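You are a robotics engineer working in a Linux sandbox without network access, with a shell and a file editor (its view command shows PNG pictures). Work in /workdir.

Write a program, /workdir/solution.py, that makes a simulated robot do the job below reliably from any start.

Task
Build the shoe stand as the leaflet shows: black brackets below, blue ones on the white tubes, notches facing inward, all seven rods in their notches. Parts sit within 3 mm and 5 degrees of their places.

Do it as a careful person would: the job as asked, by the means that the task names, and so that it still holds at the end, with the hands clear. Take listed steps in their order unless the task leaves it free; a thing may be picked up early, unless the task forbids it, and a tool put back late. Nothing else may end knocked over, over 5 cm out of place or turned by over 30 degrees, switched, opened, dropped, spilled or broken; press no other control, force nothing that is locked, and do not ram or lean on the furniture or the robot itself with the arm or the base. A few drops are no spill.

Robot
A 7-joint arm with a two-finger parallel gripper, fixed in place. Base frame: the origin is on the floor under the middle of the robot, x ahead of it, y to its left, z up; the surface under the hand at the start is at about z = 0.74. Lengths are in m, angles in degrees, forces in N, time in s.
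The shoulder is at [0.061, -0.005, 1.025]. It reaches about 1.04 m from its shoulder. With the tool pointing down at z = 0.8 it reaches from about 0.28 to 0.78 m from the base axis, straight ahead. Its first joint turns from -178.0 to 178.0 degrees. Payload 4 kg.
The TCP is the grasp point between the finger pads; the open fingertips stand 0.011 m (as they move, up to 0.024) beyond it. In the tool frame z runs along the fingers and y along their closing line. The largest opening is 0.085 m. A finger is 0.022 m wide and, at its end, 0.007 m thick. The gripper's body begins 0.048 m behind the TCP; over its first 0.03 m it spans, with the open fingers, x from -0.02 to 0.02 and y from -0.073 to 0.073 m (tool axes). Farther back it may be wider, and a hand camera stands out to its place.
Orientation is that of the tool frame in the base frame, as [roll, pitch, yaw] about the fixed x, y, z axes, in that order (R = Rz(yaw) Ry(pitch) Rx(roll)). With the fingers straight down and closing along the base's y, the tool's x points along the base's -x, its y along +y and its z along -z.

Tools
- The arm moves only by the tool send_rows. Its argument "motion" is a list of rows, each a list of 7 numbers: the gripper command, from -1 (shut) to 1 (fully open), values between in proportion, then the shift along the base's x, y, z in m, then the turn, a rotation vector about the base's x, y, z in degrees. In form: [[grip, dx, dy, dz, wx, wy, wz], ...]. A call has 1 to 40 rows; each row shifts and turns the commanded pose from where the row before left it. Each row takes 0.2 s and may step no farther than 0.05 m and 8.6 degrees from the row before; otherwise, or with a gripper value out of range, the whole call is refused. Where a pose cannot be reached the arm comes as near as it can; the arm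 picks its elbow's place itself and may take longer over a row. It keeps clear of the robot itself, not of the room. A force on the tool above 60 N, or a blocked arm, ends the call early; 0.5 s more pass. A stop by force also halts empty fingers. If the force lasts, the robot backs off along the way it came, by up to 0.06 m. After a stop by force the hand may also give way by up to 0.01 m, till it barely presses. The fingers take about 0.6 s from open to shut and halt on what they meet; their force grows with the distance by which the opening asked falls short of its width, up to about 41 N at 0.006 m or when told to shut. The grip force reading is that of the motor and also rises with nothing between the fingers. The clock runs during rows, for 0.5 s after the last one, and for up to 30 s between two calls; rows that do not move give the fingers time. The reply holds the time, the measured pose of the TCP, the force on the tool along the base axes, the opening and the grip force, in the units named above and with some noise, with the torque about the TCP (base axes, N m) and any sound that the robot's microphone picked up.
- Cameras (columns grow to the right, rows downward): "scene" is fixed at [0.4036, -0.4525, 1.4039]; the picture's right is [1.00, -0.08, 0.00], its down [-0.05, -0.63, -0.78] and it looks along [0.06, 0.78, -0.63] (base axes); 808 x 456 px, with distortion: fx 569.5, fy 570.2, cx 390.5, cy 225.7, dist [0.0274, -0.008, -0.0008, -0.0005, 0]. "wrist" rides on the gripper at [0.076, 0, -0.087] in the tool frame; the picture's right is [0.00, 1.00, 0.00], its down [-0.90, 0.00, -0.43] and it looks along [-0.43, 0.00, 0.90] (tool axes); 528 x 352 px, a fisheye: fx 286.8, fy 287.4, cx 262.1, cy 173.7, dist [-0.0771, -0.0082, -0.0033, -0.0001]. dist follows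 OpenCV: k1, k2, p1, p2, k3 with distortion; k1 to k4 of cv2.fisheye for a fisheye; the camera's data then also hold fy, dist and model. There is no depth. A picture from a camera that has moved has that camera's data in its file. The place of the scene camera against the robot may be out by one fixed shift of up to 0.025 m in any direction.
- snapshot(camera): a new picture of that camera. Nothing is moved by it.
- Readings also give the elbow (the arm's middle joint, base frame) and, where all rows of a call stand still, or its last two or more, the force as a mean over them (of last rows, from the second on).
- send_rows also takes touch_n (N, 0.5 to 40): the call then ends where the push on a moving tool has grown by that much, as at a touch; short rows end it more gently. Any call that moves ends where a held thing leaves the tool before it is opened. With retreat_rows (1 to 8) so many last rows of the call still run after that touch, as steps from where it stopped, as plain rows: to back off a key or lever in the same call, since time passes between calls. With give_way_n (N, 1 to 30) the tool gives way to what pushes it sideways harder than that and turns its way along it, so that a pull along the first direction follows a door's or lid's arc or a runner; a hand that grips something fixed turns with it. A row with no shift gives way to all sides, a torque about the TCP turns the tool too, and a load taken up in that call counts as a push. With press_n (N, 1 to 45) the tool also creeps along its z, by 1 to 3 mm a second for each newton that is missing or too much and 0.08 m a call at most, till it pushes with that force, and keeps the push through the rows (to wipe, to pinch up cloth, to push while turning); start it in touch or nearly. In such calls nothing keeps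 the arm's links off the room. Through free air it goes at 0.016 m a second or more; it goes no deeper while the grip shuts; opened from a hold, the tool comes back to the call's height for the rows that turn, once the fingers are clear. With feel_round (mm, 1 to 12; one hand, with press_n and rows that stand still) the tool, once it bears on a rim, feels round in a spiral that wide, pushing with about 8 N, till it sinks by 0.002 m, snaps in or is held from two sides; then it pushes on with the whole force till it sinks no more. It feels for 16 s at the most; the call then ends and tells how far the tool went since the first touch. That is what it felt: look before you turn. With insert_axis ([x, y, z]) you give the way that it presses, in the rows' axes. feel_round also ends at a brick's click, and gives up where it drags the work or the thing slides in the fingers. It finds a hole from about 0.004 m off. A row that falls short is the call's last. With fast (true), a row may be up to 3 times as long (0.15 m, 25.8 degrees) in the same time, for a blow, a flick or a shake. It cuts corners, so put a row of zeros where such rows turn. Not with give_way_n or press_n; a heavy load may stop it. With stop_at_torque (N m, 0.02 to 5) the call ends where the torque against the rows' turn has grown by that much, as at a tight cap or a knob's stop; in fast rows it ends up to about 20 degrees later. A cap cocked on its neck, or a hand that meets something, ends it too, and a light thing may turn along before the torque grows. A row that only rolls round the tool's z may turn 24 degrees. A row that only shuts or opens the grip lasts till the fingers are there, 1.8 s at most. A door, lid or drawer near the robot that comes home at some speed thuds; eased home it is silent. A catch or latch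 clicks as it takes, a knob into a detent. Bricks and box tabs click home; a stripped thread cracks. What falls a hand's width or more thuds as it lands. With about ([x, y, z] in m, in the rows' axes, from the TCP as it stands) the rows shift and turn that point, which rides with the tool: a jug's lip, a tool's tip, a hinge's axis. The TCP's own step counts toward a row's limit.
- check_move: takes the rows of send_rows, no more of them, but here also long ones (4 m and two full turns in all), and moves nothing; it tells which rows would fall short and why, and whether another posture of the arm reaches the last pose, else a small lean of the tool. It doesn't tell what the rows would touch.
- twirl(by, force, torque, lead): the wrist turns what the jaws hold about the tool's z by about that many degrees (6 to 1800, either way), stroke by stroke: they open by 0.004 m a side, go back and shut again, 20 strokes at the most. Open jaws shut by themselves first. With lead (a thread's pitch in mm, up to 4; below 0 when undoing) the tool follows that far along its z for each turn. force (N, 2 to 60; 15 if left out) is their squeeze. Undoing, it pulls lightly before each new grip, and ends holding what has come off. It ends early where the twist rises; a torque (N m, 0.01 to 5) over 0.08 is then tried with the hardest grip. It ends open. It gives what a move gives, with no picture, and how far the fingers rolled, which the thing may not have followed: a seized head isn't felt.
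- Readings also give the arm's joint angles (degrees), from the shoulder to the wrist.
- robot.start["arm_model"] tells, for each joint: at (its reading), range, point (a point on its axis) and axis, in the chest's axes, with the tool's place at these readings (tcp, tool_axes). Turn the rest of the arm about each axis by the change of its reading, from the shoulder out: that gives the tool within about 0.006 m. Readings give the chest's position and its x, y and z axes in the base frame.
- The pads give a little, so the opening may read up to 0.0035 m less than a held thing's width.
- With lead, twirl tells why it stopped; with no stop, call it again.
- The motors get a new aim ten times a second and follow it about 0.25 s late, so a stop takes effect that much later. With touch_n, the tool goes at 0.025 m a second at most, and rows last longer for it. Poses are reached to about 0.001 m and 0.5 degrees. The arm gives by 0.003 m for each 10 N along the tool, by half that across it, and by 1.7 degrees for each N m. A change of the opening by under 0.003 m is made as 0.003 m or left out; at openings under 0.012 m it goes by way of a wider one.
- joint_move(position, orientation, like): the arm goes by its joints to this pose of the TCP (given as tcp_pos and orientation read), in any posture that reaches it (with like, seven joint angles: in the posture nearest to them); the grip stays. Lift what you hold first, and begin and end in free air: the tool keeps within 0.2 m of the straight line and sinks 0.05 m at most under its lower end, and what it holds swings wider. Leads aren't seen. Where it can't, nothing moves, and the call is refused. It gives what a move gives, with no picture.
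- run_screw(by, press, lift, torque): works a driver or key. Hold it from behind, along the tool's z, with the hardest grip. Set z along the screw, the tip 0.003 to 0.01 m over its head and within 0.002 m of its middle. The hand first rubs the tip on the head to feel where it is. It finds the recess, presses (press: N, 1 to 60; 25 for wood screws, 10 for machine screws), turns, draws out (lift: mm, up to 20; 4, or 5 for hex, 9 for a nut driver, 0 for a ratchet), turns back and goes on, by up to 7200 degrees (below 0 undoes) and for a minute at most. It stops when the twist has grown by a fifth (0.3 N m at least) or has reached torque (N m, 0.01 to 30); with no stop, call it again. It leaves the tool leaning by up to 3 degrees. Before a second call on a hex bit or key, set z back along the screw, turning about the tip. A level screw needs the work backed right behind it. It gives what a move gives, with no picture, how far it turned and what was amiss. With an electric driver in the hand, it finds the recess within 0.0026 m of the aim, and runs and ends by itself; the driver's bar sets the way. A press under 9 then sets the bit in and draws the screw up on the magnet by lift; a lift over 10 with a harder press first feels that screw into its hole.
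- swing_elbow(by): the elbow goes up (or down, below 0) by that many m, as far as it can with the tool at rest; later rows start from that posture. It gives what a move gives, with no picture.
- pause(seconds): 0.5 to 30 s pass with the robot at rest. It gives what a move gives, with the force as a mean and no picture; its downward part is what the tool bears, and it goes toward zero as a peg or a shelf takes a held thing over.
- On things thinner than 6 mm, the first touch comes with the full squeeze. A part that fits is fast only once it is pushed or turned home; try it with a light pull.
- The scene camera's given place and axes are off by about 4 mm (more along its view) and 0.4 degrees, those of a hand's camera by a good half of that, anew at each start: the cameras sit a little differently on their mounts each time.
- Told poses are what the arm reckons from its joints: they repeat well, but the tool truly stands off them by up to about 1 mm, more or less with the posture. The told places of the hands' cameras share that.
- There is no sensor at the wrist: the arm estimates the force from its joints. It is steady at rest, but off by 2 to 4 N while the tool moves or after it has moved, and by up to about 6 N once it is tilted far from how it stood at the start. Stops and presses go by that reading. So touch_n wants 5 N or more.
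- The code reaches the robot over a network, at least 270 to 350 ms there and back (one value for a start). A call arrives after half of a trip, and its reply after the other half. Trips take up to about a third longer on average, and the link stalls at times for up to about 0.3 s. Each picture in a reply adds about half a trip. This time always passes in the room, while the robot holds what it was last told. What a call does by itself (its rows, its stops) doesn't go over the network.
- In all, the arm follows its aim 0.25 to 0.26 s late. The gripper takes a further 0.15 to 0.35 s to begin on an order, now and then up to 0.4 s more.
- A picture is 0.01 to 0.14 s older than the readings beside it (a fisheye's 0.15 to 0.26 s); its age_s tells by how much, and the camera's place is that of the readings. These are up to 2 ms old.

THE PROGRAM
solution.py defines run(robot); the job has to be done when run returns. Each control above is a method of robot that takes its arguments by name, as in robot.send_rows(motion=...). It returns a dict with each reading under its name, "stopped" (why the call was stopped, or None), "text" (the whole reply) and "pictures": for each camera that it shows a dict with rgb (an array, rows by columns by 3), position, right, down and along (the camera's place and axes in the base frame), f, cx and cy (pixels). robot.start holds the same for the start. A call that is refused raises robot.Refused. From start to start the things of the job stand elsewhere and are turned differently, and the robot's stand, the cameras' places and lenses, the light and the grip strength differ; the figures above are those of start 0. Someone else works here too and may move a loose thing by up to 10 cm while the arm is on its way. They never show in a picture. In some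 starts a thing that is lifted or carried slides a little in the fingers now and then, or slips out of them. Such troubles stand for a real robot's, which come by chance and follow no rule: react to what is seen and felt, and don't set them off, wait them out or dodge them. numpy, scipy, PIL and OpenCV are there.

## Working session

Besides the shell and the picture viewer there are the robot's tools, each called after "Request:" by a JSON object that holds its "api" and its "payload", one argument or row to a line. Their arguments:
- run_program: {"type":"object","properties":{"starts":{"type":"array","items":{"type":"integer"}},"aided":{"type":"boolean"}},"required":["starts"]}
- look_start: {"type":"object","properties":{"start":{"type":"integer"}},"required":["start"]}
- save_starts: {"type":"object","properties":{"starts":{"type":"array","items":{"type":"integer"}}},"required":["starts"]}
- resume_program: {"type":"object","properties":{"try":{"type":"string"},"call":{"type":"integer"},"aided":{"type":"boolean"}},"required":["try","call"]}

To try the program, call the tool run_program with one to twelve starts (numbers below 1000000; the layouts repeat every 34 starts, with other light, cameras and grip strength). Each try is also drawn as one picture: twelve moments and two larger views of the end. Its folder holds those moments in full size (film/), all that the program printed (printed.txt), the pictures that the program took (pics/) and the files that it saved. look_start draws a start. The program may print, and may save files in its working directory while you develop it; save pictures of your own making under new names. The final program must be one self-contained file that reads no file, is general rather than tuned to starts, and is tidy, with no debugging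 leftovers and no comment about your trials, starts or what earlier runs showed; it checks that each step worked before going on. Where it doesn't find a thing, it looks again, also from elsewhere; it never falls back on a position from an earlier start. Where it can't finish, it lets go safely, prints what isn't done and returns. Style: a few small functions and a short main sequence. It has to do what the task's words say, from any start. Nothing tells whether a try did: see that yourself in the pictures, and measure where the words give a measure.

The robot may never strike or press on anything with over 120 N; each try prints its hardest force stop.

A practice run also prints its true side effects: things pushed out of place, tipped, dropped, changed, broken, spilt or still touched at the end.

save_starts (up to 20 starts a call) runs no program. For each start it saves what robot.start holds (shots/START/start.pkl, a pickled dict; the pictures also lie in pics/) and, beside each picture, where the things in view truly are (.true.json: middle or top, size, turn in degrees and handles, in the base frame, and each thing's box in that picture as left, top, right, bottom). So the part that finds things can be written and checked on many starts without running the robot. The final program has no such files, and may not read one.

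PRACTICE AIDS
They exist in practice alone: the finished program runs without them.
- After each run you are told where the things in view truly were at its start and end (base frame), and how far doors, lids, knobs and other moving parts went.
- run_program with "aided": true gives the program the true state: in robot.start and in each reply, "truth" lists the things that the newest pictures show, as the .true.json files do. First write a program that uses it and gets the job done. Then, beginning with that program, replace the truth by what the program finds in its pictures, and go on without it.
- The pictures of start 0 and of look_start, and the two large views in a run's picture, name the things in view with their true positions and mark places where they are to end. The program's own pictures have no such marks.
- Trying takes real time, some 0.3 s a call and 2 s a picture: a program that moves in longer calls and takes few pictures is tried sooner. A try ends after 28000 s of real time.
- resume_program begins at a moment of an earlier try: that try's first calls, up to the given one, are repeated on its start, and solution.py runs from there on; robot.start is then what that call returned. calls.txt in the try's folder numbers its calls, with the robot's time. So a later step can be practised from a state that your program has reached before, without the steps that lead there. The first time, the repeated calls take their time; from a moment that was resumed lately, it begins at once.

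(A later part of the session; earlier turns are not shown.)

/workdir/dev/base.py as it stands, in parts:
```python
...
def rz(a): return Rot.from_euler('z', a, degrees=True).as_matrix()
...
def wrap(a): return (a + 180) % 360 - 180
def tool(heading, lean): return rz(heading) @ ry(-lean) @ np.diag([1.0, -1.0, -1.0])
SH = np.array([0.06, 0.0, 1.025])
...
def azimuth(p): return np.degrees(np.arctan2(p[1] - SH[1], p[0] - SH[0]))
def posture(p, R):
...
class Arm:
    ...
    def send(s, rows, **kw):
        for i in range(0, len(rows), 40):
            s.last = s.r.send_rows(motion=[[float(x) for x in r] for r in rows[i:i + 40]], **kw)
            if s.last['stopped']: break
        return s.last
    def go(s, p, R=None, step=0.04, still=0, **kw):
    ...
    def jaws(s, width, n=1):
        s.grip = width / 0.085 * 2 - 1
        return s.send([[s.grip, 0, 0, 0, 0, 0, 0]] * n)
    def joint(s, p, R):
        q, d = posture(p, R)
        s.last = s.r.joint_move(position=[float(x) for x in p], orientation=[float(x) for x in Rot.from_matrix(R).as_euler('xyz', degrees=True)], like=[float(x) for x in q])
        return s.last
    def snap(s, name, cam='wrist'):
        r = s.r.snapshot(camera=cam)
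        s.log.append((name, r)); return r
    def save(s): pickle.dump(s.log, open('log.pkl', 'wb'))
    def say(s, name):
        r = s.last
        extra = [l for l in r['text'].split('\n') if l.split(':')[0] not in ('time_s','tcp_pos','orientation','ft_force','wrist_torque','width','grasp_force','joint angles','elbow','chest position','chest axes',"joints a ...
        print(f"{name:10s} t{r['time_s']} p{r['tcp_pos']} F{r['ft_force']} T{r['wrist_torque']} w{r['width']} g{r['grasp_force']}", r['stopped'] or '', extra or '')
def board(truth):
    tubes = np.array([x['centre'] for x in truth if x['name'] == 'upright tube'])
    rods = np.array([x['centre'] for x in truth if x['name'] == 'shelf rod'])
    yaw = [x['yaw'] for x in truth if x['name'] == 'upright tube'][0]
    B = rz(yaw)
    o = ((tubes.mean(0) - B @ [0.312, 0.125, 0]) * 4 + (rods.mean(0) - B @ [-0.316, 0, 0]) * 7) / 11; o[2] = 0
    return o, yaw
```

View /workdir/v/a.png

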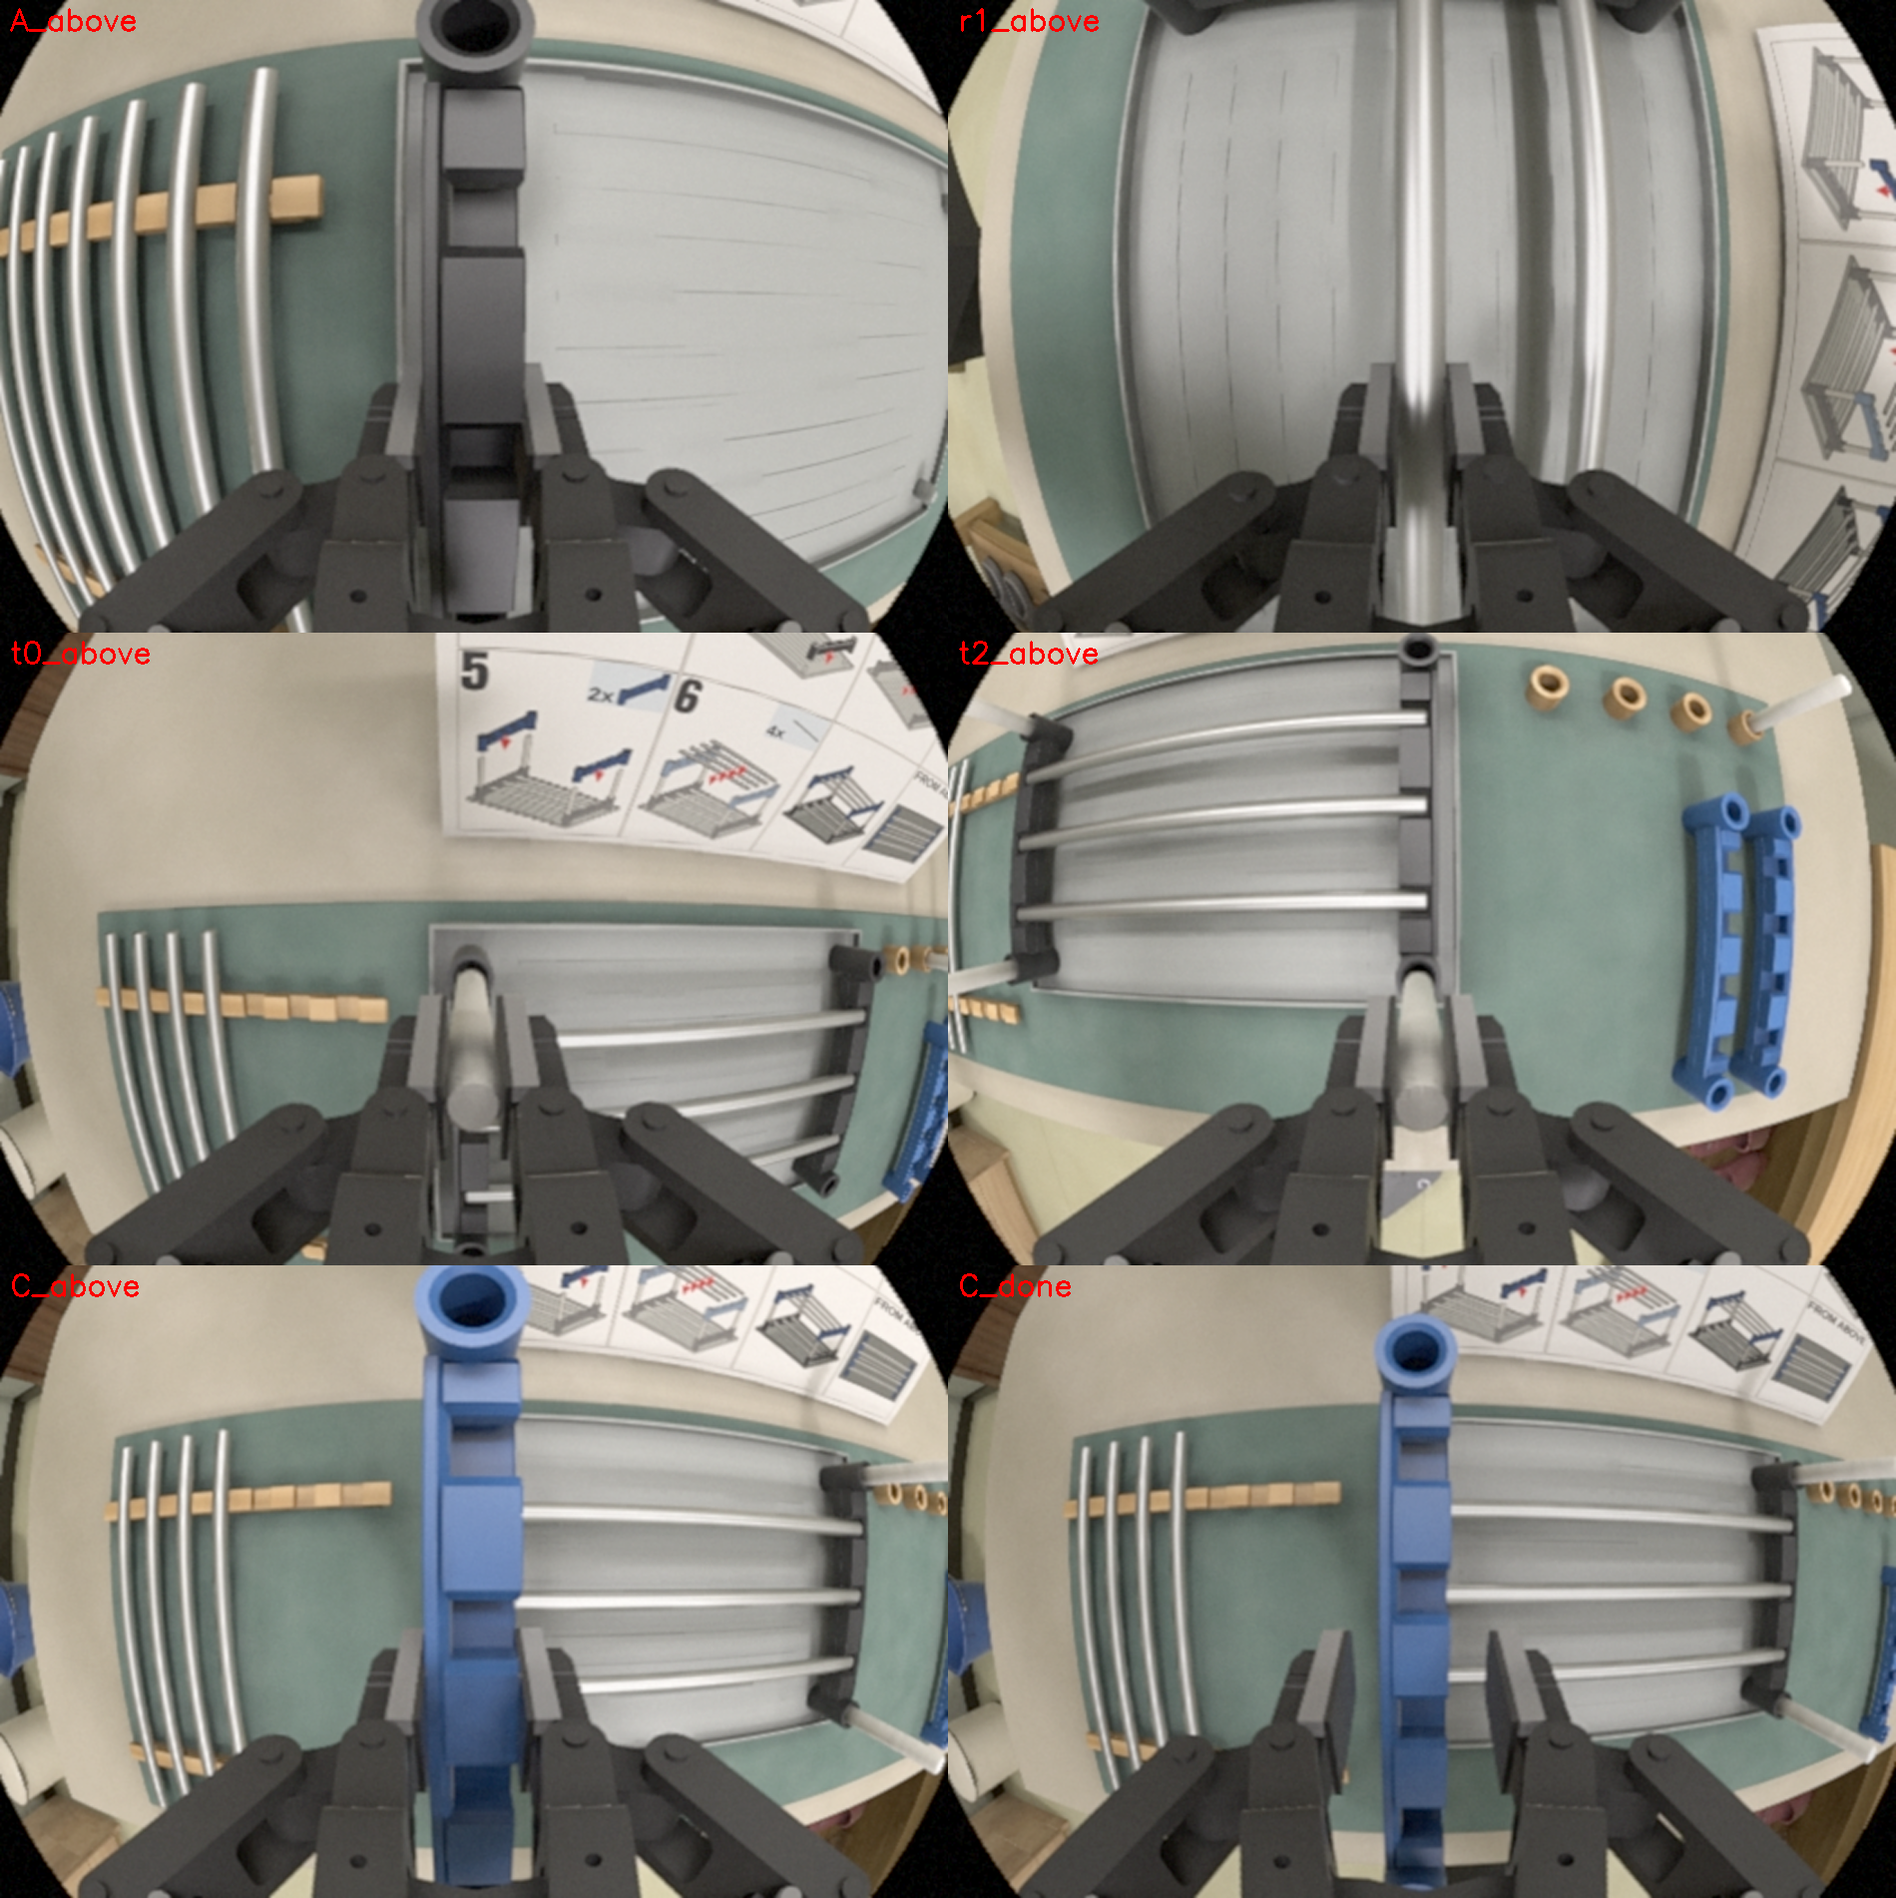

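View /workdir/runs/006_start16/film.png

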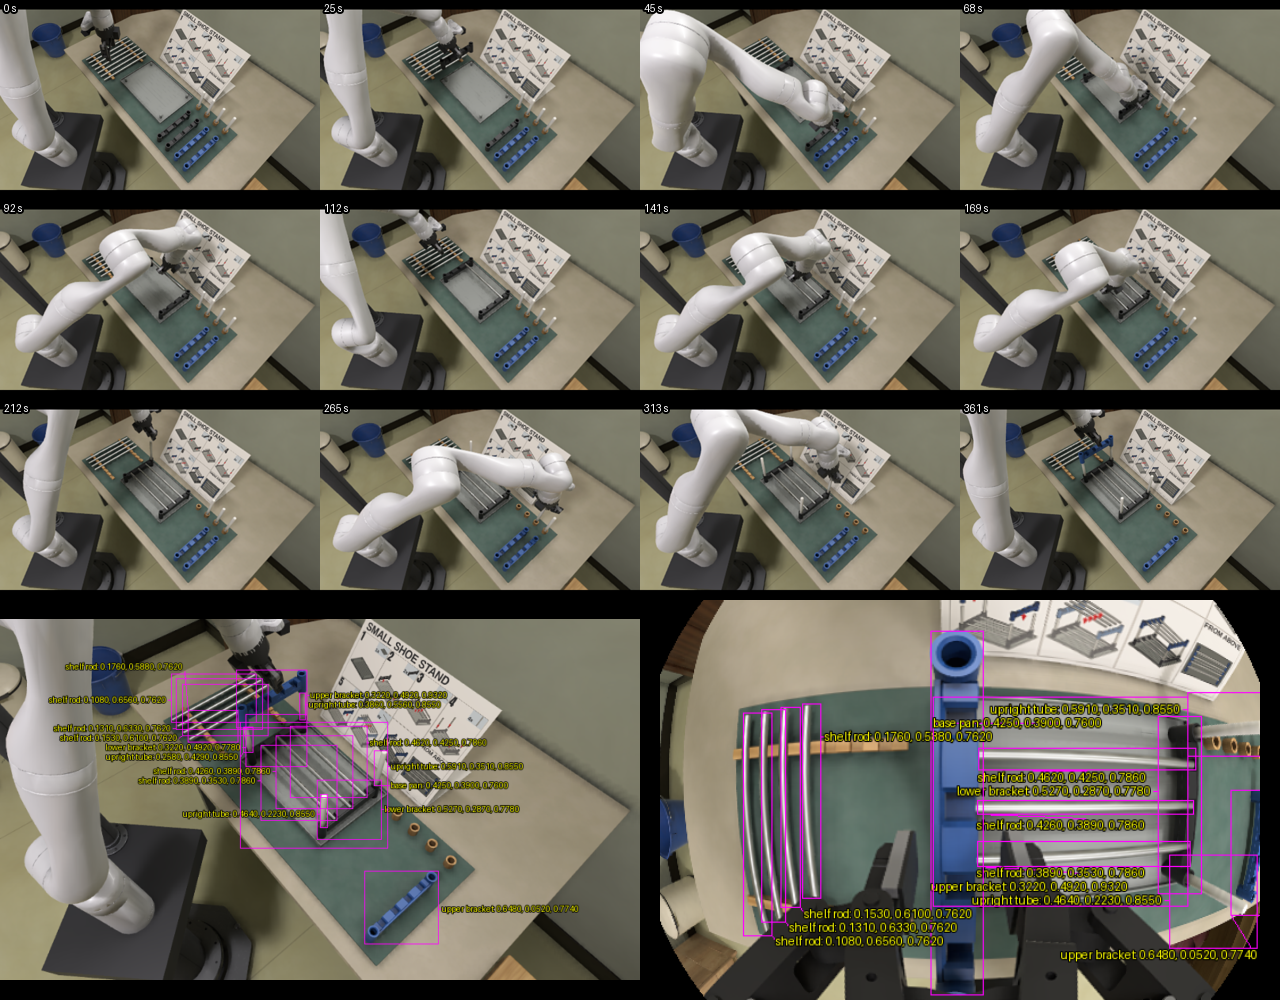

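```bash
cd /workdir; cat >> dev/base.py <<'E'
def seg(p0, R0, p, R, grip, step=0.04):
    h0, h1 = [np.degrees(np.arctan2(M[0, 1], -M[1, 1])) for M in (R0, R)]
    dh = wrap(h1 - azimuth(p)) - wrap(h0 - azimuth(p0)) + azimuth(p) - azimuth(p0)
    if abs(wrap(h1 - h0)) < 3: dh = wrap(h1 - h0)
    T0, T1 = rz(-h0) @ R0, rz(-h1) @ R
    w = Rot.from_matrix(T1 @ T0.T).as_rotvec()
    n = int(max(1, np.ceil(np.linalg.norm(p - p0) / step), np.ceil(np.hypot(dh, np.degrees(np.linalg.norm(w))) / 8)))
    Rs = [rz(h0 + dh * t) @ Rot.from_rotvec(w * t).as_matrix() @ T0 for t in np.linspace(0, 1, n + 1)]
    return [[grip, *((p - p0) / n), *Rot.from_matrix(b @ a.T).as_rotvec(degrees=True)] for a, b in zip(Rs, Rs[1:])]
def path(a, *wps, **kw):
    p, R = a.p, a.R; rows = []
    for w in wps:
        rows += seg(p, R, w[0], w[1], a.grip, *w[2:]); p, R = w[:2]
    return a.send(rows, **kw)
def margin(p, R):
    q, d = posture(p, R)
    return min((0.722 - d) / 0.05, (d - 0.255) / 0.05, (168 - abs(q[6])) / 30, (115 - q[5]) / 15, (q[5] - 5) / 15, (168 - abs(q[4])) / 30)
E
cat dev/base.py > solution.py; cat >> solution.py <<'E'
class Lost(Exception): pass
def run(robot):
    a = Arm(robot)
    tr = robot.start['truth']
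    o, yaw = board(tr); B = rz(yaw)
    W = lambda u, v, z: o + B @ [u, v, z]
    Z = np.array([0, 0, 1.0])
    loc = lambda x: ((B.T @ (np.array(x['centre']) - o)) * 1000).round(0).tolist()
    def truth(tag, name, near):
        t = [x for x in a.snap(tag)['truth'] if x['name'] == name]
        if not t: raise Lost()
        x = min(t, key=lambda x: np.linalg.norm(np.array(x['centre']) - near))
        print(f'  {tag:10s} t{a.last["time_s"]}', loc(x), wrap(x['yaw'] - yaw), x['tilt'], 'tool', (a.R.T @ (np.array(x['centre']) - a.p) * 1000).round(0), 'w', a.last['width'])
        return x
    def move(tag, name, c, gR, gp, Rs, cd, Rd, wopen, z, above, via=None):
        # c: centre of the part, gp: TCP - centre in the tool frame, cd: where the centre goes
        a.grip = wopen / 0.085 * 2 - 1
        for tries in range(3):
            src = c + Rs @ gp
            zz = max(a.p[2], src[2] + 0.08)
            mid = src + (zz - src[2]) * Z
            while margin(mid, Rs) < 0 and np.linalg.norm(mid[:2] - src[:2]) < 0.15: mid[:2] = SH[:2] + (mid[:2] - SH[:2]) * 0.97
            path(a, (a.p + (zz - a.p[2]) * Z, a.R), (mid, Rs), (src + 0.07 * Z, Rs))
            x = truth(tag + '_pre', name, c)
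            if np.linalg.norm(x['centre'] - c) < 0.004: break
            print('MOVED', tag, x)
            c = np.array(x['centre'])
            if 'bracket' in name: Rs = rz(x['yaw']) @ gR
        a.go(src, Rs, step=0.015); a.jaws(0)
        x0 = truth(tag + '_shut', name, c)
        dst = cd + Rd @ gp
        up = src + 0.07 * Z
        mid = src + (max(z, up[2]) - src[2]) * Z
        while margin(mid, Rs) < 0 and np.linalg.norm(mid[:2] - src[:2]) < 0.15: mid[:2] = SH[:2] + (mid[:2] - SH[:2]) * 0.97
        path(a, (up, Rs, 0.02), (mid, Rs)); 
        if a.last['stopped'] or a.last['width'] < 0.008: a.say('LIFT'); raise Lost()
        path(a, *([(via, Rd)] if via is not None else []), (dst + (mid[2] - dst[2]) * Z, Rd), (dst + above * Z, Rd, 0.02))
        if a.last['stopped'] or a.last['width'] < 0.008: a.say('CARRY'); raise Lost()
        x = truth(tag + '_above', name, a.p)
        d = np.array(x['centre']) - a.p - (np.array(cd) - dst)
        if np.linalg.norm(d) > 0.0022 or x['tilt'] > 1: print('SLID', tag, (B.T @ d * 1000).round(1), x['tilt'], x['foot_top_z']); dst = dst - d
        a.go(dst - 0.006 * Z, Rd, step=0.004, touch_n=8); a.say('down')
        a.jaws(wopen)
        a.go(a.p + Z * 0.07, step=0.03); x = truth(tag + '_done', name, cd)
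        if np.linalg.norm(x['centre'] - cd) > 0.004: print('BAD', tag); raise Lost()
    def brackets(name, z, zc):
        bs = [x for x in tr if x['name'] == name]
        def best(x, side):
            out = []
            for h in (90, -90):
                for lean in (20, 10, 0, -10, -20):
                    g = tool(h, lean); Rs, Rd = rz(x['yaw']) @ g, rz(yaw + (0 if side < 0 else 180)) @ g
                    c, cd = np.array(x['centre']), W(side * 0.145, 0.035, z)
                    m = min(margin(c + 0.012 * Z, Rs), margin(c + 0.08 * Z, Rs), margin(cd, Rd), margin(cd + (zc - z) * Z, Rd))
                    out.append((min(m, 0.3) + lean * 0.005, c, g, Rs, cd, Rd))
            return max(out, key=lambda t: t[0])
        plan = max([[best(bs[0], -1), best(bs[1], 1)], [best(bs[1], -1), best(bs[0], 1)]], key=lambda p: min(p[0][0], p[1][0]))
        for i, (m, c, g, Rs, cd, Rd) in enumerate(plan):
            print('plan', name, round(m, 2))
            move(name[0] + str(i), name, c, g, Rs.T @ (0.012 * Z), Rs, cd, Rd, 0.034, zc, 0.04)
    R = tool(yaw + 90, 20)
    def rods(k0, vs, z, zc):
        for i, v in enumerate(vs):
            move(f'r{k0 + i}', 'shelf rod', W(-0.22 - 0.032 * (k0 + i), 0, 0.762), None, np.array([0, 0, -0.013]), R, W(0, 0.035 + v, z), tool(yaw + 180, 20), 0.024, zc, 0.035, W(0, 0, zc))
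    a.joint(W(0, 0, 1.06), R); a.snap('over')
    try:
        brackets('lower bracket', 0.778, 0.87)
        rods(0, [0.05, 0, -0.05], 0.786, 0.86)
        for i, (u, v) in enumerate([(-1, 1), (-1, -1), (1, -1), (1, 1)]):
            move(f't{i}', 'upright tube', W(0.228 + 0.056 * i, 0.125, 0.821), None, R.T @ (0.06 * Z), R, W(u * 0.145, 0.035 + v * 0.09, 0.855), R, 0.03, 0.97, 0.045)
        brackets('upper bracket', 0.932, 1.01)
        rods(3, [0.06, 0.02, -0.02, -0.06], 0.940, 1.01)
    except Lost:
        print('LOST'); a.snap('lost'); a.grip = 1
        a.go(a.p + 0.08 * Z); a.snap('lost2')
    a.snap('scene', 'scene')
    a.save()
E
```

```text
(no output)
```

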